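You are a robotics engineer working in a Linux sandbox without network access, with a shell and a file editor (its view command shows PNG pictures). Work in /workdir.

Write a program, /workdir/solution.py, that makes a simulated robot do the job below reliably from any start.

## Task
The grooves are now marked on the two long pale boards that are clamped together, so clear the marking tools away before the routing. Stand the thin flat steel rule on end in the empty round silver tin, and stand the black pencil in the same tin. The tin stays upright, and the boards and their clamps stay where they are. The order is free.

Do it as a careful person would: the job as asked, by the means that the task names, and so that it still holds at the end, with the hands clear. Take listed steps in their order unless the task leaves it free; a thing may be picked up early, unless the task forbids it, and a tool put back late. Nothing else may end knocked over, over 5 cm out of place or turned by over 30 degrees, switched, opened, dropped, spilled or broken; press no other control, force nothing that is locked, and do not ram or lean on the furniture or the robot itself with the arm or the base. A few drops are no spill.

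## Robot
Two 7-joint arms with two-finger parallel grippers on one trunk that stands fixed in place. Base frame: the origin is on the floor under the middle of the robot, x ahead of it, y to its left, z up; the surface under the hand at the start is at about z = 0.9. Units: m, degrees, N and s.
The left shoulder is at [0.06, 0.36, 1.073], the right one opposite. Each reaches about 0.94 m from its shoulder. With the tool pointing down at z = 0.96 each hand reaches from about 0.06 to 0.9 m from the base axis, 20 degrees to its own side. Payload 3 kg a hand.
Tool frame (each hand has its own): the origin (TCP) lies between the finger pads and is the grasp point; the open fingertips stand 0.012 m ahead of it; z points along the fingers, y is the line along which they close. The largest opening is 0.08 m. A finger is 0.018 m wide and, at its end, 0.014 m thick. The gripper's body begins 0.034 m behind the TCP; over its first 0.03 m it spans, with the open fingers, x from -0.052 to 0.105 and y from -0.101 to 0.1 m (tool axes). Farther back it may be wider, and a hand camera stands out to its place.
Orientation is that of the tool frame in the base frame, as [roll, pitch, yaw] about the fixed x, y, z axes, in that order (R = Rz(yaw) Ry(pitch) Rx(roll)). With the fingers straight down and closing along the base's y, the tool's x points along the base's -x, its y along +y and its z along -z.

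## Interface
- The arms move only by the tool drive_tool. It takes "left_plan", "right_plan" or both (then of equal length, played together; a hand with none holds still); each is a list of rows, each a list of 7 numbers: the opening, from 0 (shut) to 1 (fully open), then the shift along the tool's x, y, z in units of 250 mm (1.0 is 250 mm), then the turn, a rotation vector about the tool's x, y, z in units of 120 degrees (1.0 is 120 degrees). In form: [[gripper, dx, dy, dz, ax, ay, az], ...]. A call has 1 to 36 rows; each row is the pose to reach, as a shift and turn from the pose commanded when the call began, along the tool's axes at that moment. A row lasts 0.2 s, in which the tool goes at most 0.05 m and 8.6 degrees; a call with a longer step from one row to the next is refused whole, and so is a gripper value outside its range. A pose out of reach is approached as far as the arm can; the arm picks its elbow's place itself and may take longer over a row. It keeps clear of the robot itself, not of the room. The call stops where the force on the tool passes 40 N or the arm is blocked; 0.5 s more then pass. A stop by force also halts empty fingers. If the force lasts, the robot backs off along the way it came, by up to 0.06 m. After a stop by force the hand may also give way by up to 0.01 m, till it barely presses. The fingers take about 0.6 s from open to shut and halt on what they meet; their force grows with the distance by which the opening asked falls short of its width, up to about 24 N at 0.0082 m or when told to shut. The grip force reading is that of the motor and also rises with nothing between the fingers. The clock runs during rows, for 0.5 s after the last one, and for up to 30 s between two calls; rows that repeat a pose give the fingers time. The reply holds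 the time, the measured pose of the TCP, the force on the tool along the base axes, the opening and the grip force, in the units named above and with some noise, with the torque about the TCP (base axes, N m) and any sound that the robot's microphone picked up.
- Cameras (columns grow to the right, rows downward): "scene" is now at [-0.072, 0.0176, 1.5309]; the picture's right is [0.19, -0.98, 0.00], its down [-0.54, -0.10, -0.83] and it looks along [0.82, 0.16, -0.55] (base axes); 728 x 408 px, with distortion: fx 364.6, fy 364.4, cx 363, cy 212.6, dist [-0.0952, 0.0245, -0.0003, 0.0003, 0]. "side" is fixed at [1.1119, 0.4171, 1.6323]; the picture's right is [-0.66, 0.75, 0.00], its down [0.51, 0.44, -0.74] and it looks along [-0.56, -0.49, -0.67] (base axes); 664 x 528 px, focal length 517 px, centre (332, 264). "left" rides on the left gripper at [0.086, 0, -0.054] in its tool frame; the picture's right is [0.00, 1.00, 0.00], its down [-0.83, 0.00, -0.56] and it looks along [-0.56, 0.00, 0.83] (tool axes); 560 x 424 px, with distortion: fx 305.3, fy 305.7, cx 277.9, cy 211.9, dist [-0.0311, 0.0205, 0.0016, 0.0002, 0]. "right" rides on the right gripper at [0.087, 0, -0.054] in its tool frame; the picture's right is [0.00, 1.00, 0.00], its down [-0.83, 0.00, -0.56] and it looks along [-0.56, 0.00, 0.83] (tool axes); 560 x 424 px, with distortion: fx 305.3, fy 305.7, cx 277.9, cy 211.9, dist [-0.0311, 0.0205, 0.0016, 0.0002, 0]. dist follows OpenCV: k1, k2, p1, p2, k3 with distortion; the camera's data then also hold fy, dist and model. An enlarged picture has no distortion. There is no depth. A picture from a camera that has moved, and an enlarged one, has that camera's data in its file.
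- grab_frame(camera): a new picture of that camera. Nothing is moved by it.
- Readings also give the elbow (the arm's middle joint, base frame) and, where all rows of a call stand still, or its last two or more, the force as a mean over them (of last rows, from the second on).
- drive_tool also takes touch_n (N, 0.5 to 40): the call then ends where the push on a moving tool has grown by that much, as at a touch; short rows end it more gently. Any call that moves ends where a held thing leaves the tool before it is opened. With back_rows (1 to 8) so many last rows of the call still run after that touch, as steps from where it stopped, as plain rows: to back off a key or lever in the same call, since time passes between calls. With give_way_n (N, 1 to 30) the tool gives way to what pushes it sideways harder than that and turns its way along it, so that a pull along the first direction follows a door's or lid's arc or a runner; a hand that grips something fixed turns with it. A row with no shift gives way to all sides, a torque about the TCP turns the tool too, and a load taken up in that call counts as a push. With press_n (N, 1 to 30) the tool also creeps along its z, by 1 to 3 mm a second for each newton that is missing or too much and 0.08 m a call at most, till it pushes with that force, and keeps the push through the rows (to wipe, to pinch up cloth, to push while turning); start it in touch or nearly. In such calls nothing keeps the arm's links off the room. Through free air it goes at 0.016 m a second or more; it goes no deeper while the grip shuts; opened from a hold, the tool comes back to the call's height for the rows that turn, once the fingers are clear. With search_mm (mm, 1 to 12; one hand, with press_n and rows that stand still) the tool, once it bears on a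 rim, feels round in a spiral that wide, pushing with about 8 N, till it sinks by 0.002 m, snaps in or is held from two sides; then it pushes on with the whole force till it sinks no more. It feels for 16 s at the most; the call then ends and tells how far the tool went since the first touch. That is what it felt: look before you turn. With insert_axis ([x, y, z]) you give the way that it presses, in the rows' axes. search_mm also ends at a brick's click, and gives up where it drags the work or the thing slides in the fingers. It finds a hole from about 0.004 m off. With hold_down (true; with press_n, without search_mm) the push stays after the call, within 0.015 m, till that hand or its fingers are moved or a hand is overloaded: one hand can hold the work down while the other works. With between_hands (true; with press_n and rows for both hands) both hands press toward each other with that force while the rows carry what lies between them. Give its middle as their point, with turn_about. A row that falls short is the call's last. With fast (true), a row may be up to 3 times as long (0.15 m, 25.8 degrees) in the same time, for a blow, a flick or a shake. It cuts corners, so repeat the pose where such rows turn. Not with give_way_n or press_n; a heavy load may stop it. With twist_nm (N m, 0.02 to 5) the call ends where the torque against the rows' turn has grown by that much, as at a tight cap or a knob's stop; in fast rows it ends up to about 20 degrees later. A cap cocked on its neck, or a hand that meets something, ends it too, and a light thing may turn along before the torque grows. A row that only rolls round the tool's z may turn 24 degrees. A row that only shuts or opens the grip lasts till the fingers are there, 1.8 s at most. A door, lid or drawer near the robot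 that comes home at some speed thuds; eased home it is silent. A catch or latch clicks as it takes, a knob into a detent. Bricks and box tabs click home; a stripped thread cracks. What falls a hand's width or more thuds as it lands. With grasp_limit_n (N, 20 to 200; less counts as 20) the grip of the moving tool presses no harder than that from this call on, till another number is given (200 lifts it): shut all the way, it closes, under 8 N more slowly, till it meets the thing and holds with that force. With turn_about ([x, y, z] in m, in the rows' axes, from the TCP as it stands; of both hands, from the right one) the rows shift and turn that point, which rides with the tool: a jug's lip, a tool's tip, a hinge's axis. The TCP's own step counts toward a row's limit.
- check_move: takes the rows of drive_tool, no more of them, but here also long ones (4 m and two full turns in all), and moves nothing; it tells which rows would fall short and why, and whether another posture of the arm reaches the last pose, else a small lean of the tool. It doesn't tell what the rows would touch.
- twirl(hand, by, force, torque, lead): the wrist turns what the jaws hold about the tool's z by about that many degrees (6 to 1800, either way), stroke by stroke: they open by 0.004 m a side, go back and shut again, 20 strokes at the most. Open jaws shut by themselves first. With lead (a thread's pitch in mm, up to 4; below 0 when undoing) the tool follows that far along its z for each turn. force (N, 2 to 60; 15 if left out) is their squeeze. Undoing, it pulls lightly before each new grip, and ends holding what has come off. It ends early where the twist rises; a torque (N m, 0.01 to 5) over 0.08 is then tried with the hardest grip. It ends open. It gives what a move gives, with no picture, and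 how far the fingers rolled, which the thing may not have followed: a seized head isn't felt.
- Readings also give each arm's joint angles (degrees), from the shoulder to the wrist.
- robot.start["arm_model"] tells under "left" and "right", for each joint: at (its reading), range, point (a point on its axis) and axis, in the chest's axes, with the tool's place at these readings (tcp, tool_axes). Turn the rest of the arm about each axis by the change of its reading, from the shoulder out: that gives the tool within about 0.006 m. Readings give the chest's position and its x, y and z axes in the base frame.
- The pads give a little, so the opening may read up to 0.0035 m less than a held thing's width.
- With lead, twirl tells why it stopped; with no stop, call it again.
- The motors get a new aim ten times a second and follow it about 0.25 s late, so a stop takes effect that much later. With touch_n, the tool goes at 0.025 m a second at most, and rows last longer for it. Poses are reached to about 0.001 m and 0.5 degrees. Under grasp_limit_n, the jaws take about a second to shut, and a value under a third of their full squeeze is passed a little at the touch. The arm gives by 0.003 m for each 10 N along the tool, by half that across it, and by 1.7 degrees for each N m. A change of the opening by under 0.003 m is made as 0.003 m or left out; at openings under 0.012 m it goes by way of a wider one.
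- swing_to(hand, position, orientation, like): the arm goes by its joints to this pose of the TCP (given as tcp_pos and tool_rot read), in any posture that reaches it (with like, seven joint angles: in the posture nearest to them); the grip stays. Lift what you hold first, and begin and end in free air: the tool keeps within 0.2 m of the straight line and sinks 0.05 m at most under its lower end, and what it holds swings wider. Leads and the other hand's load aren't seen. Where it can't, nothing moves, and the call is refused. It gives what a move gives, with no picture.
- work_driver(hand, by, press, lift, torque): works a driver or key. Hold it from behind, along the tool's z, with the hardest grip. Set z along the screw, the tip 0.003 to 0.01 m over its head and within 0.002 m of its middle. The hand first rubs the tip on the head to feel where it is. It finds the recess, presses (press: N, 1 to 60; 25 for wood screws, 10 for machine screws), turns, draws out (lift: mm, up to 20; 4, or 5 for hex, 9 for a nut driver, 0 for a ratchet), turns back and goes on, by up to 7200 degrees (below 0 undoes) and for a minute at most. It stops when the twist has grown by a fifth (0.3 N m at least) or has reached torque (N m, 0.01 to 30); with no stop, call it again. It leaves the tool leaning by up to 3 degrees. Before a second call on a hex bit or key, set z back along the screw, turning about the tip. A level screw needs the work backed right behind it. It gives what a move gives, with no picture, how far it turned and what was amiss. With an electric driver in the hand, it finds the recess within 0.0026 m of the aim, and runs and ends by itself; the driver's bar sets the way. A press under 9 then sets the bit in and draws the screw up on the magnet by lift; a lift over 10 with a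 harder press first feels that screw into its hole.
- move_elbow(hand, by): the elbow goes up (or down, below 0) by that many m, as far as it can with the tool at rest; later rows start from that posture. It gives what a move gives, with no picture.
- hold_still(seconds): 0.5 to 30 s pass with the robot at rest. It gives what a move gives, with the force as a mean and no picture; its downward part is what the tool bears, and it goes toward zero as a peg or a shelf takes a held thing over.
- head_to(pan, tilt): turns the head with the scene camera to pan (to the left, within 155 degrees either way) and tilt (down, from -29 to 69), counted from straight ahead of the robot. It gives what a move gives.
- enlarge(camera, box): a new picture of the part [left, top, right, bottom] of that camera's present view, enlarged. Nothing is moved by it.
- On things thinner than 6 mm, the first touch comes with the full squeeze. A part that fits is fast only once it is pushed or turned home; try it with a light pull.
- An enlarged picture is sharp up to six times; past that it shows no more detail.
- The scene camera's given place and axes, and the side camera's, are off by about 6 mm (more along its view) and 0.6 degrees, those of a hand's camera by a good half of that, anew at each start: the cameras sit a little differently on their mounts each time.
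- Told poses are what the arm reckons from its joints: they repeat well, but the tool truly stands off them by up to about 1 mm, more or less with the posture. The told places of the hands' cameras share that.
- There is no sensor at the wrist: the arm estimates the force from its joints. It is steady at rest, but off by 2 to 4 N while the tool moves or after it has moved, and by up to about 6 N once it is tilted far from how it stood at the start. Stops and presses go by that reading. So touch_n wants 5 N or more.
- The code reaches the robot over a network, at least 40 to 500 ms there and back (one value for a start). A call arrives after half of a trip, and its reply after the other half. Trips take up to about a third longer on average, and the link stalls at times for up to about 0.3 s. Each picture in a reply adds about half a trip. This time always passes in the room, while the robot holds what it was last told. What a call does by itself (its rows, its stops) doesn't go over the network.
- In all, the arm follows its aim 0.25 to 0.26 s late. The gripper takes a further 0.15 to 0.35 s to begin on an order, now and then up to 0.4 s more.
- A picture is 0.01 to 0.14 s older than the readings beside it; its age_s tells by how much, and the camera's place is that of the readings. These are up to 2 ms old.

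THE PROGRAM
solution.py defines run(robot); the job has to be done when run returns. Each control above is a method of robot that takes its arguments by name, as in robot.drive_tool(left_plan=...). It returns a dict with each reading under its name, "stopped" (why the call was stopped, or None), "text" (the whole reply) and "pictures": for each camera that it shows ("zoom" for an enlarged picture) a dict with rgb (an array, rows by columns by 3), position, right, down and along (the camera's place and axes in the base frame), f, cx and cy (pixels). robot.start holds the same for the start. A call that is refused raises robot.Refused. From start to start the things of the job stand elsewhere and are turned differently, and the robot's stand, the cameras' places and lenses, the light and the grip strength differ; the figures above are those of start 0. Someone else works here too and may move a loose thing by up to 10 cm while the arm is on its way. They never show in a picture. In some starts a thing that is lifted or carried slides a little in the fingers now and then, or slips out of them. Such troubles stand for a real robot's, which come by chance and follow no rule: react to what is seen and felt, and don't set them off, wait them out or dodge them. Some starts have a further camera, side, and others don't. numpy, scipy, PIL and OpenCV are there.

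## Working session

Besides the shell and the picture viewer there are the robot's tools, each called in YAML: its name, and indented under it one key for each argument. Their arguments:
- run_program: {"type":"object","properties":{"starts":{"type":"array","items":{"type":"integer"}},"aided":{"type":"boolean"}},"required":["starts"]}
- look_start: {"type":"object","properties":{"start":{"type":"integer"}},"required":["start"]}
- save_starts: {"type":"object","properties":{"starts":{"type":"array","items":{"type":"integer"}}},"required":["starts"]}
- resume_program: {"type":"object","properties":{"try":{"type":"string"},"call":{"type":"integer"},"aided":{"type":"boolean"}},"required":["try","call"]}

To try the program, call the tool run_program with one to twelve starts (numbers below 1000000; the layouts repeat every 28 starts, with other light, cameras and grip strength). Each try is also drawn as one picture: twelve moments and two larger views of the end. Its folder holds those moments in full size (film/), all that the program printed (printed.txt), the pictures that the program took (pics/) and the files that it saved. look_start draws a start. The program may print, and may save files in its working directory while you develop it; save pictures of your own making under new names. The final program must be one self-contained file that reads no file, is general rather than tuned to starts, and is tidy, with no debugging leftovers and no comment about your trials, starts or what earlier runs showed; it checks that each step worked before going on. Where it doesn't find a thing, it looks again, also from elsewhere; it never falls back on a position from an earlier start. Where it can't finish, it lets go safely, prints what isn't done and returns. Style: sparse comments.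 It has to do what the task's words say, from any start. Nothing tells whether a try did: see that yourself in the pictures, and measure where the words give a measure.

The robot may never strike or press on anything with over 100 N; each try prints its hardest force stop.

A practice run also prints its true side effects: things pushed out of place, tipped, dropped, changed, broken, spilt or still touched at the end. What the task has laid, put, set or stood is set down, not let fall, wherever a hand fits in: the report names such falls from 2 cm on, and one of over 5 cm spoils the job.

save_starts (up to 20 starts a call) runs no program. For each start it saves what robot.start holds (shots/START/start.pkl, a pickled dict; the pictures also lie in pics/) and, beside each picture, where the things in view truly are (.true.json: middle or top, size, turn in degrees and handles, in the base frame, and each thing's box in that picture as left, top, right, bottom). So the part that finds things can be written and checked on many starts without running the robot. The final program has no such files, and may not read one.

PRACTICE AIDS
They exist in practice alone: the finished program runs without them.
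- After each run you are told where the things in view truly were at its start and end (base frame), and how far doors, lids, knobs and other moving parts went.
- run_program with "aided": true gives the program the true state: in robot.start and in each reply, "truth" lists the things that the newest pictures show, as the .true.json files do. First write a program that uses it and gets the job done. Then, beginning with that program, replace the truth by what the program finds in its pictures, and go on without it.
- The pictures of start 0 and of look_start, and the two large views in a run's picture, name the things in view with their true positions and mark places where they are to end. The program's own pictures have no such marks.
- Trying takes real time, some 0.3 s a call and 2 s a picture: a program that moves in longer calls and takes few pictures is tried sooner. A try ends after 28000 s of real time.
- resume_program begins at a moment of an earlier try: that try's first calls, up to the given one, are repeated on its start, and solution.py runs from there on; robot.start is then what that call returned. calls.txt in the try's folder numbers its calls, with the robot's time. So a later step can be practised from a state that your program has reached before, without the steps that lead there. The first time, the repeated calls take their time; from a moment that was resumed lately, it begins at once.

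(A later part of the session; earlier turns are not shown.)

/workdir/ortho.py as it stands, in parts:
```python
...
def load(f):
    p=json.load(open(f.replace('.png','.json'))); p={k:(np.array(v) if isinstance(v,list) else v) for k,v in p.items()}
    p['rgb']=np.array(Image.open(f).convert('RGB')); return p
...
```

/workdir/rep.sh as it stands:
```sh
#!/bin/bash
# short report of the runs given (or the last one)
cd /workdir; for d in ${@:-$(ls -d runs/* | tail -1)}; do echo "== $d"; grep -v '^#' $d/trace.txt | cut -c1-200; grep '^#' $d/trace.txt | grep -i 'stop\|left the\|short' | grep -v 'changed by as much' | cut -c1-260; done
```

run_program:
  starts: [1,6,17,21,22,25]
  aided: true

```text
start 1: the program ran to its end; ended at 155 s after 81 calls; force stops 0; side effects: none; picture: runs/013_start1/film.png
truly, at the start (base frame, m): steel rule middle [0.51, -0.093, 0.921], turned -148.0 degrees; brush tin middle [0.775, -0.044, 0.942], turned 19.0 degrees; black pencil middle [0.864, 0.166, 0.904], turned -65.0 degrees; blue-banded battery middle [0.75, -0.45, 1.099], turned -90.0 degrees; router switch middle [0.704, -0.45, 1.03], turned to -24.0 degrees (shut -24.0, open 24.0); plunge router middle [0.75, -0.45, 1.005], turned -90.0 degrees; brass bench dog middle [0.685, -0.328, 0.911], turned -90.0 degrees; straight-grained case side middle [0.593, 0.398, 0.91], turned -95.0 degrees; knotty case side middle [0.536, 0.403, 0.91], turned -95.0 degrees; glue-specked bar clamp bar middle [0.55, -0.104, 0.917], slid to 0.1159 (shut 0.0, open 0.198); router bit middle [0.75, -0.45, 0.936], turned to -0.0 degrees (shut 0.0, open 360.0); glue-specked bar clamp trigger middle [0.429, -0.158, 0.917], turned to -0.0 degrees (shut 0.0, open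 20.0); router base middle [0.749, -0.451, 0.912], slid to -0.0 (shut 0.0, open 0.014); glue-specked bar clamp release lever middle [0.438, -0.121, 0.917], turned to -0.0 degrees (shut 0.0, open 10.0); pale case end middle [0.85, -0.31, 0.929], turned -87.0 degrees; glue-specked bar clamp middle [0.416, -0.114, 0.917], turned -95.0 degrees
truly, at the end (base frame, m): steel rule middle [0.776, -0.06, 0.967], turned 89.0 degrees; brush tin middle [0.775, -0.044, 0.942], turned 19.0 degrees; black pencil middle [0.799, -0.047, 0.982], turned 140.0 degrees; knotty case side middle [0.536, 0.403, 0.91], turned -95.0 degrees; router switch middle [0.704, -0.45, 1.03], turned to -24.0 degrees (shut -24.0, open 24.0)
truly, parts that move: router switch turns from -24 (shut) to 24 (open) degrees: -24 at the start, -24 to -24 on the way, -24 at the end; glue-specked bar clamp bar slides from 0 (shut) to 198 (open) mm: 115.9 at the start, 115.9 to 115.9 on the way, 115.9 at the end; router bit turns from 0 (shut) to 360 (open) degrees: -0 at the start, -0 to -0 on the way, -0 at the end; glue-specked bar clamp trigger turns from 0 (shut) to 20 (open) degrees: -0 at the start, -0 to -0 on the way, -0 at the end; router base slides from 0 (shut) to 14 (open) mm: -0 at the start, -0 to -0 on the way, -0 at the end; glue-specked bar clamp release lever turns from 0 (shut) to 10 (open) degrees: -0 at the start, -0 to -0 on the way, -0 at the end; second cabinet top drawer slides from 0 (shut) to 380 (open) mm: 0 at the start, 0 to 0 on the way, 0 at the end

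start 6: the program ran to its end; ended at 203 s after 143 calls; force stops 0; side effects: none; picture: runs/013_start6/film.png
truly, at the start (base frame, m): steel rule middle [0.46, -0.143, 0.921], turned -148.0 degrees; brush tin middle [0.82, 0.037, 0.942], turned 59.0 degrees; black pencil middle [0.664, 0.305, 0.904], turned 80.0 degrees; straight-grained case side middle [0.543, 0.348, 0.91], turned -95.0 degrees; knotty case side middle [0.486, 0.353, 0.91], turned -95.0 degrees; glue-specked bar clamp bar middle [0.5, -0.154, 0.917], slid to 0.1159 (shut 0.0, open 0.198); glue-specked bar clamp release lever middle [0.388, -0.171, 0.917], turned to -0.0 degrees (shut 0.0, open 10.0); glue-specked bar clamp trigger middle [0.379, -0.208, 0.917], turned to -0.0 degrees (shut 0.0, open 20.0); glue-specked bar clamp middle [0.366, -0.164, 0.917], turned -95.0 degrees; brass bench dog middle [0.635, -0.378, 0.911], turned -90.0 degrees; blue-banded battery middle [0.7, -0.5, 1.099], turned -90.0 degrees; router switch middle [0.654, -0.5, 1.03], turned to -24.0 degrees (shut -24.0, open 24.0)
truly, at the end (base frame, m): steel rule middle [0.508, 0.029, 0.921], turned -168.0 degrees; brush tin middle [0.82, 0.037, 0.942], turned 59.0 degrees; black pencil middle [0.84, 0.03, 0.978], turned 155.0 degrees; router switch middle [0.654, -0.5, 1.03], turned to -24.0 degrees (shut -24.0, open 24.0); blue-banded battery middle [0.7, -0.5, 1.099], turned -90.0 degrees; knotty case side middle [0.485, 0.353, 0.91], turned -95.0 degrees; plunge router middle [0.7, -0.5, 1.005], turned -90.0 degrees; straight-grained case side middle [0.543, 0.348, 0.91], turned -95.0 degrees
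truly, parts that move: glue-specked bar clamp bar slides from 0 (shut) to 198 (open) mm: 115.9 at the start, 115.9 to 115.9 on the way, 115.9 at the end; glue-specked bar clamp release lever turns from 0 (shut) to 10 (open) degrees: -0 at the start, -0 to -0 on the way, -0 at the end; glue-specked bar clamp trigger turns from 0 (shut) to 20 (open) degrees: -0 at the start, -0 to -0 on the way, -0 at the end; router switch turns from -24 (shut) to 24 (open) degrees: -24 at the start, -24 to -24 on the way, -24 at the end; router base slides from 0 (shut) to 14 (open) mm: -0 at the start, -0 to -0 on the way, -0 at the end; second cabinet top drawer slides from 0 (shut) to 380 (open) mm: 0 at the start, 0 to 0 on the way, 0 at the end
Trying again: the pencil is no longer where it was
Trying again: the fingers were held up above the rule
Trying again: the fingers were held up above the rule
Trying again: the fingers were held up above the rule
Trying again: the fingers were held up above the rule
Trying again: the fingers were held up above the rule
Trying again: the fingers were held up above the rule
Trying again: the fingers were held up above the rule
Trying again: the fingers were held up above the rule

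start 17: the program ran to its end; ended at 160 s after 77 calls; force stops 0; side effects: none; picture: runs/013_start17/film.png
truly, at the start (base frame, m): steel rule middle [0.51, -0.143, 0.921], turned -148.0 degrees; brush tin middle [0.948, 0.07, 0.942], turned 70.0 degrees; black pencil middle [0.813, 0.328, 0.904], turned -50.0 degrees; glue-specked bar clamp bar middle [0.55, -0.154, 0.917], slid to 0.1159 (shut 0.0, open 0.198); glue-specked bar clamp release lever middle [0.438, -0.171, 0.917], turned to -0.0 degrees (shut 0.0, open 10.0); glue-specked bar clamp trigger middle [0.429, -0.208, 0.917], turned to -0.0 degrees (shut 0.0, open 20.0); knotty case side middle [0.536, 0.353, 0.91], turned -95.0 degrees; glue-specked bar clamp middle [0.416, -0.164, 0.917], turned -95.0 degrees; straight-grained case side middle [0.593, 0.348, 0.91], turned -95.0 degrees; brass bench dog middle [0.685, -0.378, 0.911], turned -90.0 degrees; blue-banded battery middle [0.75, -0.5, 1.099], turned -90.0 degrees; router switch middle [0.704, -0.5, 1.03], turned to -24.0 degrees (shut -24.0, open 24.0); plunge router middle [0.75, -0.5, 1.005], turned -90.0 degrees
truly, at the end (base frame, m): steel rule middle [0.921, 0.071, 0.979], turned -4.0 degrees; brush tin middle [0.948, 0.07, 0.942], turned 70.0 degrees; black pencil middle [0.942, 0.09, 0.978], turned -77.0 degrees; router switch middle [0.704, -0.5, 1.03], turned to -24.0 degrees (shut -24.0, open 24.0); knotty case side middle [0.536, 0.353, 0.91], turned -95.0 degrees; blue-banded battery middle [0.75, -0.5, 1.099], turned -90.0 degrees
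truly, parts that move: glue-specked bar clamp bar slides from 0 (shut) to 198 (open) mm: 115.9 at the start, 115.9 to 115.9 on the way, 115.9 at the end; glue-specked bar clamp release lever turns from 0 (shut) to 10 (open) degrees: -0 at the start, -0 to -0 on the way, -0 at the end; glue-specked bar clamp trigger turns from 0 (shut) to 20 (open) degrees: -0 at the start, -0 to -0 on the way, -0 at the end; router switch turns from -24 (shut) to 24 (open) degrees: -24 at the start, -24 to -24 on the way, -24 at the end; router base slides from 0 (shut) to 14 (open) mm: -0 at the start, -0 to -0 on the way, -0 at the end; second cabinet top drawer slides from 0 (shut) to 380 (open) mm: 0 at the start, 0 to 0 on the way, 0 at the end; clean bar clamp bar slides from 0 (shut) to 198 (open) mm: 115.9 at the start, 115.9 to 115.9 on the way, 115.9 at the end

start 21: the program ran to its end; ended at 682 s after 311 calls; force stops 0; side effects: none; picture: runs/013_start21/film.png
truly, at the start (base frame, m): steel rule middle [0.46, -0.193, 0.921], turned -148.0 degrees; brush tin middle [0.844, -0.01, 0.942], turned 1.0 degrees; black pencil middle [0.856, 0.135, 0.904], turned 57.0 degrees; straight-grained case side middle [0.543, 0.298, 0.91], turned -95.0 degrees; knotty case side middle [0.486, 0.303, 0.91], turned -95.0 degrees; glue-specked bar clamp bar middle [0.5, -0.204, 0.917], slid to 0.1159 (shut 0.0, open 0.198); glue-specked bar clamp release lever middle [0.388, -0.221, 0.917], turned to -0.0 degrees (shut 0.0, open 10.0); glue-specked bar clamp trigger middle [0.379, -0.258, 0.917], turned to -0.0 degrees (shut 0.0, open 20.0); glue-specked bar clamp middle [0.366, -0.214, 0.917], turned -95.0 degrees; blue-banded battery middle [0.7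, -0.55, 1.099], turned -90.0 degrees; router switch middle [0.654, -0.55, 1.03], turned to -24.0 degrees (shut -24.0, open 24.0); brass bench dog middle [0.635, -0.428, 0.911], turned -90.0 degrees
truly, at the end (base frame, m): steel rule middle [0.855, -0.014, 0.967], turned 155.0 degrees; brush tin middle [0.841, -0.007, 0.942], turned 4.0 degrees; black pencil middle [0.983, -0.007, 0.904], turned -165.0 degrees; router switch middle [0.654, -0.55, 1.03], turned to -24.0 degrees (shut -24.0, open 24.0); blue-banded battery middle [0.7, -0.55, 1.099], turned -90.0 degrees; plunge router middle [0.7, -0.55, 1.005], turned -90.0 degrees; clean bar clamp middle [0.454, 0.832, 0.917], turned -95.0 degrees; glue-specked bar clamp trigger middle [0.379, -0.258, 0.917], turned to -0.0 degrees (shut 0.0, open 20.0); knotty case side middle [0.486, 0.303, 0.91], turned -95.0 degrees
truly, parts that move: glue-specked bar clamp bar slides from 0 (shut) to 198 (open) mm: 115.9 at the start, 115.9 to 115.9 on the way, 115.9 at the end; glue-specked bar clamp release lever turns from 0 (shut) to 10 (open) degrees: -0 at the start, -0 to -0 on the way, -0 at the end; glue-specked bar clamp trigger turns from 0 (shut) to 20 (open) degrees: -0 at the start, -0 to -0 on the way, -0 at the end; router switch turns from -24 (shut) to 24 (open) degrees: -24 at the start, -24 to -24 on the way, -24 at the end; router base slides from 0 (shut) to 14 (open) mm: -0 at the start, -0 to -0 on the way, -0 at the end; second cabinet top drawer slides from 0 (shut) to 380 (open) mm: 0 at the start, 0 to 0 on the way, 0 at the end; router bit turns from 0 (shut) to 360 (open) degrees: -0 at the start, -0 to -0 on the way, -0 at the end
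Trying again: the pencil is not in sight
Trying again: the pencil is not in sight
Trying again: the pencil is not in sight
Trying again: the pencil is not in sight
Trying again: the pencil is not in sight
Trying again: the pencil is not in sight
Trying again: the pencil is not in sight
Trying again: the pencil is not in sight

start 22: the program ran to its end; ended at 126 s after 73 calls; force stops 0; side effects: none; picture: runs/013_start22/film.png
truly, at the start (base frame, m): steel rule middle [0.41, -0.143, 0.921], turned -148.0 degrees; brush tin middle [0.628, -0.008, 0.942], turned -3.0 degrees; black pencil middle [0.669, 0.252, 0.904], turned -57.0 degrees; glue-specked bar clamp bar middle [0.45, -0.154, 0.917], slid to 0.1159 (shut 0.0, open 0.198); straight-grained case side middle [0.493, 0.348, 0.91], turned -95.0 degrees; knotty case side middle [0.436, 0.353, 0.91], turned -95.0 degrees; blue-banded battery middle [0.65, -0.5, 1.099], turned -90.0 degrees; glue-specked bar clamp release lever middle [0.338, -0.171, 0.917], turned to -0.0 degrees (shut 0.0, open 10.0); glue-specked bar clamp trigger middle [0.329, -0.208, 0.917], turned to -0.0 degrees (shut 0.0, open 20.0); glue-specked bar clamp middle [0.316, -0.164, 0.917], turned -95.0 degrees; router switch middle [0.604, -0.5, 1.03], turned to -24.0 degrees (shut -24.0, open 24.0); brass bench dog middle [0.585, -0.378, 0.911], turned -90.0 degrees
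truly, at the end (base frame, m): steel rule middle [0.625, -0.034, 0.979], turned -78.0 degrees; brush tin middle [0.628, -0.008, 0.942], turned -3.0 degrees; black pencil middle [0.649, -0.019, 0.981], turned -34.0 degrees; router switch middle [0.604, -0.5, 1.03], turned to -24.0 degrees (shut -24.0, open 24.0); blue-banded battery middle [0.65, -0.5, 1.099], turned -90.0 degrees; plunge router middle [0.65, -0.5, 1.005], turned -90.0 degrees; knotty case side middle [0.436, 0.353, 0.91], turned -95.0 degrees; straight-grained case side middle [0.493, 0.348, 0.91], turned -95.0 degrees; maple offcut middle [0.585, -0.7, 0.91], turned -84.0 degrees; router bit middle [0.65, -0.5, 0.936], turned to -0.0 degrees (shut 0.0, open 360.0); brass bench dog middle [0.585, -0.378, 0.911], turned -90.0 degrees
truly, parts that move: glue-specked bar clamp bar slides from 0 (shut) to 198 (open) mm: 115.9 at the start, 115.9 to 115.9 on the way, 115.9 at the end; glue-specked bar clamp release lever turns from 0 (shut) to 10 (open) degrees: -0 at the start, -0 to -0 on the way, -0 at the end; glue-specked bar clamp trigger turns from 0 (shut) to 20 (open) degrees: -0 at the start, -0 to -0 on the way, -0 at the end; router switch turns from -24 (shut) to 24 (open) degrees: -24 at the start, -24 to -24 on the way, -24 at the end; router bit turns from 0 (shut) to 360 (open) degrees: -0 at the start, -0 to -0 on the way, -0 at the end; router base slides from 0 (shut) to 14 (open) mm: -0 at the start, -0 to -0 on the way, -0 at the end; second cabinet top drawer slides from 0 (shut) to 380 (open) mm: 0 at the start, 0 to 0 on the way, 0 at the end

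start 25: the program ran to its end; ended at 167 s after 84 calls; force stops 0; side effects: none; picture: runs/013_start25/film.png
truly, at the start (base frame, m): steel rule middle [0.41, -0.093, 0.921], turned -148.0 degrees; brush tin middle [0.751, 0.243, 0.942], turned -113.0 degrees; black pencil middle [0.673, 0.343, 0.904], turned 164.0 degrees; glue-specked bar clamp bar middle [0.45, -0.104, 0.917], slid to 0.1159 (shut 0.0, open 0.198); glue-specked bar clamp release lever middle [0.338, -0.121, 0.917], turned to -0.0 degrees (shut 0.0, open 10.0); glue-specked bar clamp middle [0.316, -0.114, 0.917], turned -95.0 degrees; glue-specked bar clamp trigger middle [0.329, -0.158, 0.917], turned to -0.0 degrees (shut 0.0, open 20.0); straight-grained case side middle [0.493, 0.398, 0.91], turned -95.0 degrees; knotty case side middle [0.436, 0.403, 0.91], turned -95.0 degrees; brass bench dog middle [0.585, -0.328, 0.911], turned -90.0 degrees
truly, at the end (base frame, m): steel rule middle [0.742, 0.217, 0.979], turned 70.0 degrees; brush tin middle [0.751, 0.243, 0.942], turned -113.0 degrees; black pencil middle [0.774, 0.238, 0.981], turned -15.0 degrees; router switch middle [0.604, -0.45, 1.03], turned to -24.0 degrees (shut -24.0, open 24.0); blue-banded battery middle [0.65, -0.45, 1.099], turned -90.0 degrees; knotty case side middle [0.436, 0.403, 0.91], turned -95.0 degrees; straight-grained case side middle [0.493, 0.398, 0.91], turned -95.0 degrees; plunge router middle [0.65, -0.45, 1.005], turned -90.0 degrees; maple offcut middle [0.585, -0.65, 0.91], turned -84.0 degrees
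truly, parts that move: glue-specked bar clamp bar slides from 0 (shut) to 198 (open) mm: 115.9 at the start, 115.9 to 115.9 on the way, 115.9 at the end; glue-specked bar clamp release lever turns from 0 (shut) to 10 (open) degrees: -0 at the start, -0 to -0 on the way, -0 at the end; glue-specked bar clamp trigger turns from 0 (shut) to 20 (open) degrees: -0 at the start, -0 to -0 on the way, -0 at the end; router switch turns from -24 (shut) to 24 (open) degrees: -24 at the start, -24 to -24 on the way, -24 at the end; router base slides from 0 (shut) to 14 (open) mm: -0 at the start, -0 to -0 on the way, -0 at the end; second cabinet top drawer slides from 0 (shut) to 380 (open) mm: 0 at the start, 0 to 0 on the way, 0 at the end
Trying again: the pencil is no longer where it was
```

```bash
cd /workdir; ls runs/013_start6; cat runs/013_start6/trace.txt | cut -c1-190 | sed -n 22,90p
```

```text
calls.txt
film
film.png
log.pkl
pics
printed.txt
solution.py
trace.txt
    in hand [0.838, 0.03, 1.098] 156.0 78 [1.009, 1.187] centre err [0.0001 0.0004 0.0001]
#31 t46.2 drive l [0.8375, 0.0296, 1.0467] o 0.007 F [-0.5, -0.7, 5.1] q [24, 41, 0, 87, 8, -7, -8]  {'touch_n': 6} stopped in row 33 (left hand): the force on the tool changed by as much as
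#33 t48.9 drive l [0.8374, 0.0295, 1.0463] o 0.0601 F [-0.3, -0.8, 4.2] q [24, 41, 0, 87, 8, -7, -8]    
#34 t50.7 drive l [0.7733, 0.0571, 1.0614] o 0.0601 F [1.4, -0.9, 4.2] q [22, 29, 3, 106, 8, -14, -8]    
#35 t51.9 drive l [0.7271, 0.0766, 1.1208] o 0.0601 F [-0.6, -1.8, 2.1] q [22, 16, 2, 117, 9, -11, -8]    
    standing pencil ([0.84, 0.03, 0.978], 155.0, 56, [0.902, 1.055]) [0.82  0.037 0.985]
#37 t54.3 swing l [0.6376, 0.4183, 1.1966] o 0.0601 F [0.8, -1.4, 2.7] q [-7, -12, 1, 124, 5, 39, -13]    
#38 t56.2 swing l [0.3299, 0.5601, 1.2402] o 0.0601 F [1.2, 0.2, 2.0] q [-37, -40, 0, 130, 0, 89, -16]    
#39 t58.6 swing r [0.4401, -0.1041, 1.1086] o 0.0801 F [0.0, 1.3, 0.0] q [41, -15, 1, 130, -23, 71, -65]    
    rule ([0.46, -0.143, 0.921], -148.0, 0)
#41 t63.5 swing r [0.33, -0.5602, 1.2404] o 0.0801 F [0.2, -0.2, -0.4] q [-37, -40, 0, 130, 0, 89, -17]    
#42 t66.4 swing l [0.5646, 0.2945, 1.1571] o 0.0601 F [-0.8, -0.5, 1.1] q [7, -10, 0, 117, 0, 73, -12]    
#43 t69.2 swing l [0.4601, -0.1424, 0.9881] o 0.0601 F [-0.4, -0.8, 2.2] q [51, 21, 1, 103, 0, 56, -6]    
#44 t71.1 drive l [0.4604, -0.1431, 0.9867] o 0.0801 F [-1.3, -0.5, 2.5] q [51, 21, 1, 103, 0, 56, -6]    
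    rule ([0.46, -0.143, 0.921], -148.0, 0)
#46 t72.7 drive l [0.4601, -0.1429, 0.9469] o 0.0279 F [2.7, 1.3, 3.3] q [50, 24, 1, 105, -1, 52, -6]    
#47 t75.3 drive l [0.4605, -0.1437, 0.9335] o 0.0279 F [0.3, 1.4, 2.0] q [50, 25, 1, 105, -1, 50, -6]  {'touch_n': 6} stopped in row 10 (left hand): the force on the tool changed by as much 
#48 t77.9 drive l [0.5004, -0.0564, 0.9337] o 0.0277 F [-0.1, 2.1, 4.6] q [51, 19, -8, 114, 4, 46, 36]  {'press_n': 5}  
#49 t79.2 drive l [0.4999, -0.0556, 0.9883] o 0.0279 F [1.0, 0.3, 1.5] q [51, 15, -8, 112, 2, 53, 37]    
#50 t81.9 swing l [0.5393, -0.0942, 1.1104] o 0.0279 F [-0.7, 0.1, 1.3] q [44, 38, -2, 54, 1, 107, -1]    
#51 t83.5 drive l [0.5398, -0.0939, 1.1108] o 0.0801 F [-0.7, 0.2, 1.9] q [44, 38, -2, 54, 1, 108, -1]    
    rule ([0.5, -0.058, 0.921], -96.0, 0)
#53 t87.7 swing l [0.4999, -0.0582, 0.9879] o 0.0801 F [0.2, 0.1, 2.7] q [46, 15, -3, 112, 1, 53, 37]    
    rule ([0.5, -0.058, 0.921], -96.0, 0)
#55 t89.3 drive l [0.4999, -0.058, 0.9465] o 0.0277 F [1.8, -0.8, 3.6] q [46, 18, -2, 114, 1, 48, 37]    
#56 t91.7 drive l [0.5002, -0.0587, 0.9335] o 0.0277 F [-0.1, 0.4, 3.0] q [46, 19, -2, 114, 1, 47, 37]  {'touch_n': 6} stopped in row 9 (left hand): the force on the tool changed by as much 
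#57 t95.3 drive l [0.5201, 0.032, 0.9335] o 0.0277 F [1.3, 0.1, 4.8] q [28, 13, 8, 123, -2, 44, -58]  {'press_n': 5}  
#58 t96.7 drive l [0.5203, 0.0328, 0.9887] o 0.0277 F [0.0, -0.4, 0.1] q [28, 8, 8, 121, -1, 51, -58]    
#59 t98.7 swing l [0.5251, -0.0244, 1.1102] o 0.0277 F [1.4, 0.9, 2.7] q [43, 19, 1, 86, -13, 91, -35]    
#60 t100.2 drive l [0.5252, -0.0243, 1.11] o 0.0801 F [1.7, 0.7, 2.6] q [43, 19, 1, 86, -13, 92, -35]    
    rule ([0.508, 0.029, 0.921], -168.0, 0)
#62 t103.9 swing l [0.7575, 0.204, 1.2292] o 0.0801 F [-0.1, -2.9, 3.5] q [7, 15, 1, 84, 26, 60, -124] dq 2   
#63 t106.8 swing r [0.5736, -0.3482, 1.1771] o 0.0801 F [0.0, 0.9, -1.7] q [-5, 0, 4, 101, 6, 93, 2] dq 3   
#64 t108.7 swing r [0.5591, 0.0397, 0.9811] o 0.0801 F [0.5, -0.9, -1.1] q [34, 40, 2, 70, 10, 97, 22]    
    rule ([0.508, 0.029, 0.921], -168.0, 0)
#67 t111.1 drive r [0.5601, 0.04, 0.9422] o 0.0389 F [-3.6, 0.3, -0.9] q [34, 42, 2, 72, 10, 93, 21]    
#68 t113.3 drive r [0.5603, 0.04, 0.9319] o 0.0389 F [0.1, 0.8, 1.3] q [34, 43, 2, 73, 10, 92, 21]  {'touch_n': 6} stopped in row 8 (right hand): the force on the tool changed by as much as 
Trying again: the fingers were held up above the rule
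#69 t114.1 drive r [0.5602, 0.0401, 0.932] o 0.0389 F [-0.2, 0.9, 1.0] q [34, 43, 2, 73, 10, 92, 21]    
#70 t115.5 drive r [0.5596, 0.0399, 0.9867] o 0.0389 F [-1.2, 0.7, -1.3] q [33, 40, 2, 70, 10, 98, 22]    
#71 t117.1 swing r [0.5495, 0.0641, 1.1106] o 0.0389 F [-0.4, -0.6, -1.1] q [42, 34, -1, 61, 0, 105, -1]    
#72 t118.9 drive r [0.5495, 0.0641, 1.1112] o 0.0801 F [-0.3, -0.6, -1.1] q [42, 34, -1, 61, 0, 105, 0]    
    rule ([0.508, 0.029, 0.921], -168.0, 0)
#74 t121.2 swing r [0.5602, 0.0397, 0.9813] o 0.0801 F [0.2, -0.9, -0.7] q [34, 41, 1, 70, 11, 97, 22]    
    rule ([0.508, 0.029, 0.921], -168.0, 0)
#77 t123.4 drive r [0.56, 0.0402, 0.9419] o 0.0394 F [0.7, 0.9, -0.3] q [34, 42, 1, 73, 11, 93, 21]    
#78 t125.6 drive r [0.56, 0.0403, 0.9325] o 0.0394 F [1.5, -0.1, 0.0] q [34, 43, 1, 73, 10, 92, 21]  {'touch_n': 6} stopped in row 8 (right hand): the force on the tool changed by as much as
Trying again: the fingers were held up above the rule
#79 t126.4 drive r [0.56, 0.0403, 0.9325] o 0.0394 F [1.3, 0.0, 0.1] q [34, 43, 1, 73, 10, 92, 21]    
#80 t127.8 drive r [0.5599, 0.0402, 0.9867] o 0.0394 F [1.3, -0.3, -1.8] q [34, 40, 2, 70, 10, 98, 22]    
#81 t129.3 swing r [0.5493, 0.0644, 1.1107] o 0.0394 F [0.2, -0.3, -0.3] q [42, 34, -1, 61, 0, 104, 0]    
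#82 t130.7 drive r [0.5492, 0.0645, 1.1111] o 0.0792 F [0.4, -0.7, -0.4] q [42, 34, -1, 61, 0, 104, 0]    
    rule ([0.508, 0.029, 0.921], -168.0, 0)
#84 t132.9 swing r [0.56, 0.0399, 0.9808] o 0.0792 F [1.0, -0.1, 0.7] q [35, 41, 0, 70, 11, 97, 22]    
    rule ([0.508, 0.029, 0.921], -168.0, 0)
#87 t134.6 drive r [0.56, 0.0399, 0.9421] o 0.0394 F [-0.2, -1.0, 0.2] q [35, 42, 0, 73, 11, 93, 21]    
#88 t136.9 drive r [0.5606, 0.04, 0.9319] o 0.0392 F [1.1, 0.2, 1.2] q [34, 43, 1, 73, 11, 92, 20]  {'touch_n': 6} stopped in row 9 (right hand): the force on the tool changed by as much as 
Trying again: the fingers were held up above the rule
#89 t137.7 drive r [0.5605, 0.04, 0.932] o 0.0394 F [1.0, 0.1, 1.0] q [35, 43, 1, 73, 11, 92, 20]    
#90 t139.1 drive r [0.5598, 0.0401, 0.9868] o 0.0394 F [1.2, -2.0, -1.4] q [34, 40, 1, 70, 11, 98, 22]    
#91 t140.7 swing r [0.55, 0.0634, 1.1111] o 0.0394 F [-1.0, -0.7, -0.2] q [42, 34, -1, 61, 1, 104, -1]    
#92 t142.0 drive r [0.5498, 0.0636, 1.1112] o 0.0792 F [-1.4, -0.9, 0.2] q [42, 34, -1, 61, 1, 105, -1]    
    rule ([0.508, 0.029, 0.921], -168.0, 0)
#94 t144.2 swing r [0.5605, 0.0402, 0.9813] o 0.0792 F [0.2, 0.2, 0.1] q [34, 40, 1, 70, 11, 97, 22]    
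    rule ([0.508, 0.029, 0.921], -168.0, 0)
#97 t145.9 drive r [0.5599, 0.0397, 0.942] o 0.0394 F [0.0, -0.7, 0.2] q [34, 42, 1, 73, 11, 93, 21]    
#98 t148.3 drive r [0.5607, 0.04, 0.9317] o 0.0394 F [2.0, 0.9, -0.5] q [34, 43, 1, 73, 11, 92, 21]  {'touch_n': 6} stopped in row 9 (right hand): the force on the tool changed by as much as
Trying again: the fingers were held up above the rule
#99 t149.1 drive r [0.5602, 0.04, 0.9318] o 0.0394 F [3.2, 1.0, -0.2] q [34, 43, 1, 74, 11, 91, 21]    
```

```bash
cd /workdir; cat runs/013_start21/trace.txt | cut -c1-190 | head -60;  ./rep.sh runs/013_start{1,17,22,25} | grep -v "^    \(rule\|pencil\)"
```

```text
#1 t3.0 swing l [0.3303, 0.5596, 1.2399] o 0.08 F [-1.7, 0.6, 0.5] q [-37, -40, 0, 130, 0, 89, -16]    
#2 t6.2 swing r [0.3305, -0.5595, 1.2395] o 0.08 F [-0.2, -1.6, 0.2] q [-37, -39, 0, 130, 0, 89, -16]    
    pencil ([0.856, 0.135, 0.904], 57.0, 0)
#9 t16.6 swing r [0.4911, -0.1518, 1.1704] o 0.08 F [-1.2, -0.8, 0.0] q [22, -2, 3, 103, 0, 98, 0] dq 3   
#11 t20.1 swing l [0.6269, 0.4618, 1.2252] o 0.08 F [-0.4, 1.0, -1.3] q [-8, -2, 1, 101, -9, 74, -68]    
#12 t22.5 swing l [0.797, 0.1062, 1.0891] o 0.08 F [-0.1, 1.4, -1.4] q [24, 34, -2, 72, -18, 59, -121]    
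    pencil ([0.856, 0.135, 0.904], 57.0, 0)
#14 t27.5 swing l [0.8741, 0.123, 1.0298] o 0.08 F [0.1, 0.4, 0.4] q [1, 48, 22, 66, -9, 40, -196]    
#15 t29.0 swing l [0.8742, 0.1238, 0.9696] o 0.08 F [0.8, 0.9, -0.8] q [-1, 52, 24, 68, -14, 34, -194]    
    pencil ([0.856, 0.135, 0.904], 57.0, 0)
#17 t32.3 drive l [0.874, 0.1231, 0.9289] o 0.0285 F [-0.5, 0.1, -1.2] q [-1, 56, 24, 68, -14, 31, -194]    
#18 t35.5 drive l [0.8735, 0.1238, 0.9151] o 0.0285 F [0.6, 0.4, -0.2] q [-1, 57, 24, 69, -15, 30, -194]  {'touch_n': 6} stopped in row 11 (left hand): the force on the tool changed by as mu
#19 t36.8 drive l [0.8735, 0.1236, 0.9171] o 0.0285 F [0.2, 0.4, -0.8] q [-1, 56, 24, 69, -15, 30, -194]    
#20 t41.7 drive l [0.7953, 0.1748, 0.9168] o 0.0285 F [0.7, 1.4, 1.3] q [-12, 41, 27, 98, -15, 17, -194]  {'touch_n': 10}  
#21 t42.9 drive l [0.8024, 0.1695, 0.9165] o 0.0285 F [0.0, 0.7, 1.5] q [-10, 42, 27, 96, -15, 18, -194]    
#22 t44.6 drive l [0.8026, 0.1692, 0.9714] o 0.0285 F [-0.8, 0.5, 1.2] q [-13, 38, 30, 96, -14, 23, -194]    
#23 t47.9 swing l [0.7306, 0.1489, 1.09] o 0.0285 F [-0.1, 0.2, -1.3] q [20, 19, 1, 96, -23, 52, -116] dq 2   
#24 t49.7 drive l [0.7301, 0.1486, 1.0901] o 0.08 F [0.3, -0.4, -1.4] q [20, 19, 1, 96, -23, 52, -116]    
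    pencil ([0.789, 0.178, 0.904], 57.0, 0)
#26 t55.5 swing r [0.7836, -0.1794, 1.2292] o 0.08 F [0.2, -1.0, -1.1] q [5, 22, 5, 75, 23, 61, -120]    
#27 t57.5 swing l [0.76, 0.1333, 0.9699] o 0.08 F [0.2, -0.1, -0.4] q [24, 37, -2, 81, -22, 60, -90]    
    pencil ([0.789, 0.178, 0.904], 57.0, 0)
#30 t60.8 drive l [0.7594, 0.1337, 0.9304] o 0.0278 F [-2.2, -0.6, -1.9] q [24, 40, -2, 83, -22, 55, -89]    
#31 t64.1 drive l [0.7603, 0.1333, 0.9147] o 0.0278 F [-1.3, 0.3, 0.7] q [24, 41, -2, 83, -22, 54, -88]  {'touch_n': 6} stopped in row 10 (left hand): the force on the tool changed by as muc
#32 t67.2 drive l [0.7603, 0.1333, 0.9147] o 0.007 F [-1.1, 0.2, 0.3] q [24, 41, -2, 83, -22, 54, -88]  {'grasp_limit_n': 20}  
#33 t69.6 drive l [0.7598, 0.1335, 0.9696] o 0.007 F [0.1, 1.1, -2.0] q [23, 37, -2, 81, -22, 59, -90]    
#34 t74.2 swing l [0.8032, 0.009, 1.1787] o 0.0064 F [-0.4, 0.2, 1.4] q [30, 28, -4, 91, 14, -2, -12]    
#35 t76.1 drive l [0.857, -0.0162, 1.1534] o 0.0064 F [-1.4, -0.3, 0.5] q [30, 42, -5, 72, 13, 3, -10]    
    in hand [0.872, -0.023, 1.099] -21.0 93 [1.008, 1.189] centre err [-0.0052  0.0002  0.0107]
#38 t85.3 drive l [0.8571, -0.0159, 1.0437] o 0.0062 F [-1.0, -0.9, 2.1] q [26, 50, 1, 75, 13, -8, -12]  {'touch_n': 6} stopped in row 34 (left hand): the force on the tool changed by as muc
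#40 t88.7 drive l [0.857, -0.016, 1.0438] o 0.0605 F [0.0, -0.5, 1.0] q [26, 50, 1, 75, 13, -8, -12]    
#41 t90.8 drive l [0.7935, 0.0136, 1.0585] o 0.0605 F [0.5, -1.4, 0.9] q [23, 36, 6, 97, 12, -17, -13]    
#42 t92.6 drive l [0.7481, 0.0349, 1.1195] o 0.0605 F [0.5, 0.8, 1.3] q [22, 23, 6, 109, 12, -15, -13]    
    standing pencil ([0.874, -0.024, 0.989], -27.0, 97, [0.899, 1.08]) [ 0.841 -0.007  0.985]
#44 t96.4 swing r [0.4453, -0.1523, 1.1091] o 0.08 F [0.1, -0.8, 0.2] q [34, -18, 2, 133, -22, 71, -65]    
    rule ([0.46, -0.193, 0.921], -148.0, 0)
#46 t102.2 swing r [0.3298, -0.5608, 1.2401] o 0.08 F [0.0, -1.3, -0.6] q [-37, -40, 0, 130, 0, 89, -17]    
#47 t105.3 swing l [0.459, -0.1927, 0.9876] o 0.0605 F [0.8, 0.5, -0.4] q [53, 28, 1, 93, -1, 60, -3] dq 2   
#48 t106.8 drive l [0.4597, -0.193, 0.9876] o 0.08 F [1.1, 0.2, -0.3] q [53, 28, 1, 92, -1, 60, -3]    
    rule ([0.46, -0.193, 0.921], -148.0, 0)
#50 t109.3 drive l [0.4597, -0.1925, 0.9466] o 0.0538 F [0.0, 2.3, 0.1] q [53, 30, 2, 94, -1, 55, -3]    
#51 t112.4 drive l [0.4598, -0.1932, 0.9334] o 0.027 F [-0.1, 1.2, 1.2] q [53, 32, 2, 94, -1, 54, -3]  {'touch_n': 6} stopped in row 10 (left hand): the force on the tool changed by as much 
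#52 t115.5 drive l [0.5019, -0.1077, 0.9333] o 0.0269 F [0.0, 0.8, 4.9] q [54, 25, -8, 105, 5, 50, 39]  {'press_n': 5}  
#53 t117.2 drive l [0.5027, -0.1072, 0.9859] o 0.027 F [0.8, 1.4, -0.7] q [54, 21, -8, 103, 4, 56, 39]    
#54 t120.0 swing l [0.5685, 0.3164, 1.1548] o 0.027 F [0.9, 0.3, -0.9] q [9, -9, -5, 116, 2, 73, 11]    
#55 t122.6 swing l [0.3294, 0.5601, 1.2403] o 0.027 F [0.2, 1.6, -0.5] q [-37, -40, 0, 130, 0, 89, -17]    
#56 t125.8 swing r [0.5464, -0.0815, 1.1115] o 0.08 F [-0.8, -0.4, 0.4] q [27, 14, 3, 91, 0, 95, 0] dq 3   
    rule ([0.502, -0.109, 0.921], -96.0, 0)
#58 t131.4 swing r [0.3295, -0.5603, 1.2403] o 0.08 F [0.9, -0.5, -1.9] q [-37, -39, 0, 130, 0, 89, -17]    
#59 t134.1 swing l [0.5685, 0.3145, 1.1573] o 0.027 F [-1.3, 0.5, 0.1] q [5, -9, 0, 116, 1, 73, 12]    
#60 t137.3 swing l [0.5027, -0.1085, 0.9879] o 0.027 F [-0.3, 0.2, -0.7] q [48, 21, -2, 102, 1, 56, 40]    
#61 t140.5 drive l [0.5027, -0.1085, 0.9879] o 0.0795 F [-0.4, 0.3, -0.7] q [48, 21, -2, 102, 1, 56, 40]    
    rule ([0.502, -0.109, 0.921], -96.0, 0)
#63 t143.0 drive l [0.5017, -0.1089, 0.9465] o 0.0498 F [-0.5, 0.8, 1.6] q [48, 24, -2, 104, 1, 52, 40]    
#64 t146.1 drive l [0.5023, -0.1096, 0.9334] o 0.0298 F [-0.5, 1.2, 0.8] q [48, 25, -2, 105, 1, 50, 40]  {'touch_n': 6} stopped in row 11 (left hand): the force on the tool changed by as muc
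#65 t150.2 drive l [0.5197, -0.0196, 0.9333] o 0.0269 F [-0.7, -1.0, 4.8] q [29, 18, 11, 116, -5, 46, -53]  {'press_n': 5}  
#66 t152.0 drive l [0.5201, -0.0188, 0.9856] o 0.0269 F [-0.7, 0.9, 0.1] q [28, 14, 12, 114, -4, 52, -54]    
#67 t154.5 swing l [0.5212, -0.0758, 1.1097] o 0.0269 F [0.4, -0.5, -1.9] q [48, 26, 0, 76, -13, 94, -35]    
#68 t156.5 drive l [0.5212, -0.0758, 1.1096] o 0.0797 F [0.5, -0.5, -2.0] q [48, 26, 0, 76, -13, 94, -36]    
    rule ([0.514, -0.02, 0.921], -176.0, 0)
== runs/013_start1
    in hand [0.792, -0.053, 1.1] 150.0 83 [1.01, 1.19] centre err [-0.0007  0.0001  0.0007]
    standing pencil ([0.793, -0.055, 0.978], 149.0, 58, [0.901, 1.055]) [ 0.775 -0.044  0.985]
    in hand [0.772, -0.063, 1.086] 108.0 88 [1.01, 1.162] centre err [-0.     -0.0004 -0.0003]
    standing pencil ([0.799, -0.047, 0.982], 140.0, 58, [0.903, 1.061]) [ 0.775 -0.044  0.985]
    standing rule ([0.776, -0.06, 0.967], 89.0, 55, [0.904, 1.03]) [ 0.775 -0.044  0.985]
== runs/013_start17
    in hand [0.949, 0.089, 1.099] -92.0 90 [1.009, 1.189] centre err [ 0.     -0.0002  0.0001]
    standing pencil ([0.942, 0.09, 0.978], -77.0, 104, [0.901, 1.055]) [0.948 0.07  0.985]
    in hand [0.93, 0.071, 1.086] -8.0 92 [1.01, 1.162] centre err [ 0.0001 -0.0002 -0.0005]
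    standing pencil ([0.942, 0.09, 0.978], -77.0, 104, [0.901, 1.055]) [0.948 0.07  0.985]
    standing rule ([0.921, 0.071, 0.979], -4.0, 101, [0.904, 1.053]) [0.948 0.07  0.985]
== runs/013_start22
    in hand [0.644, -0.02, 1.098] -31.0 78 [1.009, 1.187] centre err [-0.     -0.0018  0.    ]
    standing pencil ([0.649, -0.019, 0.981], -34.0, 58, [0.904, 1.059]) [ 0.628 -0.008  0.985]
    in hand [0.624, -0.028, 1.085] -72.0 88 [1.009, 1.161] centre err [0.0002 0.0003 0.0004]
    standing pencil ([0.649, -0.019, 0.981], -34.0, 57, [0.904, 1.059]) [ 0.628 -0.008  0.985]
    standing rule ([0.625, -0.034, 0.979], -78.0, 82, [0.904, 1.055]) [ 0.628 -0.008  0.985]
== runs/013_start25
Trying again: the pencil is no longer where it was
    in hand [0.77, 0.239, 1.098] -9.0 78 [1.009, 1.187] centre err [ 0.0009 -0.0009  0.0002]
    standing pencil ([0.774, 0.238, 0.981], -15.0, 57, [0.904, 1.058]) [0.751 0.243 0.985]
    in hand [0.744, 0.226, 1.086] 74.0 92 [1.01, 1.162] centre err [-0.      0.0002 -0.0005]
    standing pencil ([0.774, 0.238, 0.981], -15.0, 57, [0.904, 1.058]) [0.751 0.243 0.985]
    standing rule ([0.742, 0.217, 0.979], 70.0, 101, [0.904, 1.053]) [0.751 0.243 0.985]
```

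```bash
cd /workdir; cat > data.py <<'E'
import pickle,glob,numpy as np
from PIL import Image, ImageDraw
def logs(pat='runs/*/log.pkl',kind=None):
    for f in sorted(glob.glob(pat)):
        try: L=pickle.load(open(f,'rb'))
        except Exception as e: continue
        for e in L:
            if kind is None or e['kind'] in kind.split(','): e['run']=f.split('/')[1]; yield e
def sheet(ims,cols,out='/tmp/m.png',scale=1,labels=None):
    ims=[Image.fromarray(np.clip(i,0,255).astype(np.uint8)) for i in ims]
    ims=[i.resize((int(i.width*scale),int(i.height*scale))) for i in ims]
    w=max(i.width for i in ims);h=max(i.height for i in ims)
    M=Image.new('RGB',(w*cols,h*((len(ims)+cols-1)//cols)))
    for k,i in enumerate(ims):
        i=i.convert('RGB')
        if labels: ImageDraw.Draw(i).text((3,3),str(labels[k]),fill=(255,255,0))
        M.paste(i,(k%cols*w,k//cols*h))
    M.save(out)
E
python - <<'E'
from data import *
E=list(logs(kind='grip')); sheet([e['picture']['rgb'] for e in E],4,'/tmp/m1.png',0.75,[(e['run'],e['thing'],e['tilt']) for e in E])
E=list(logs(kind='standing'))[::2][:9]; sheet([e['picture']['rgb'] for e in E],3,'/tmp/m2.png',1,[(e['run'],e['thing']) for e in E])
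E
```

```text
(no output)
```

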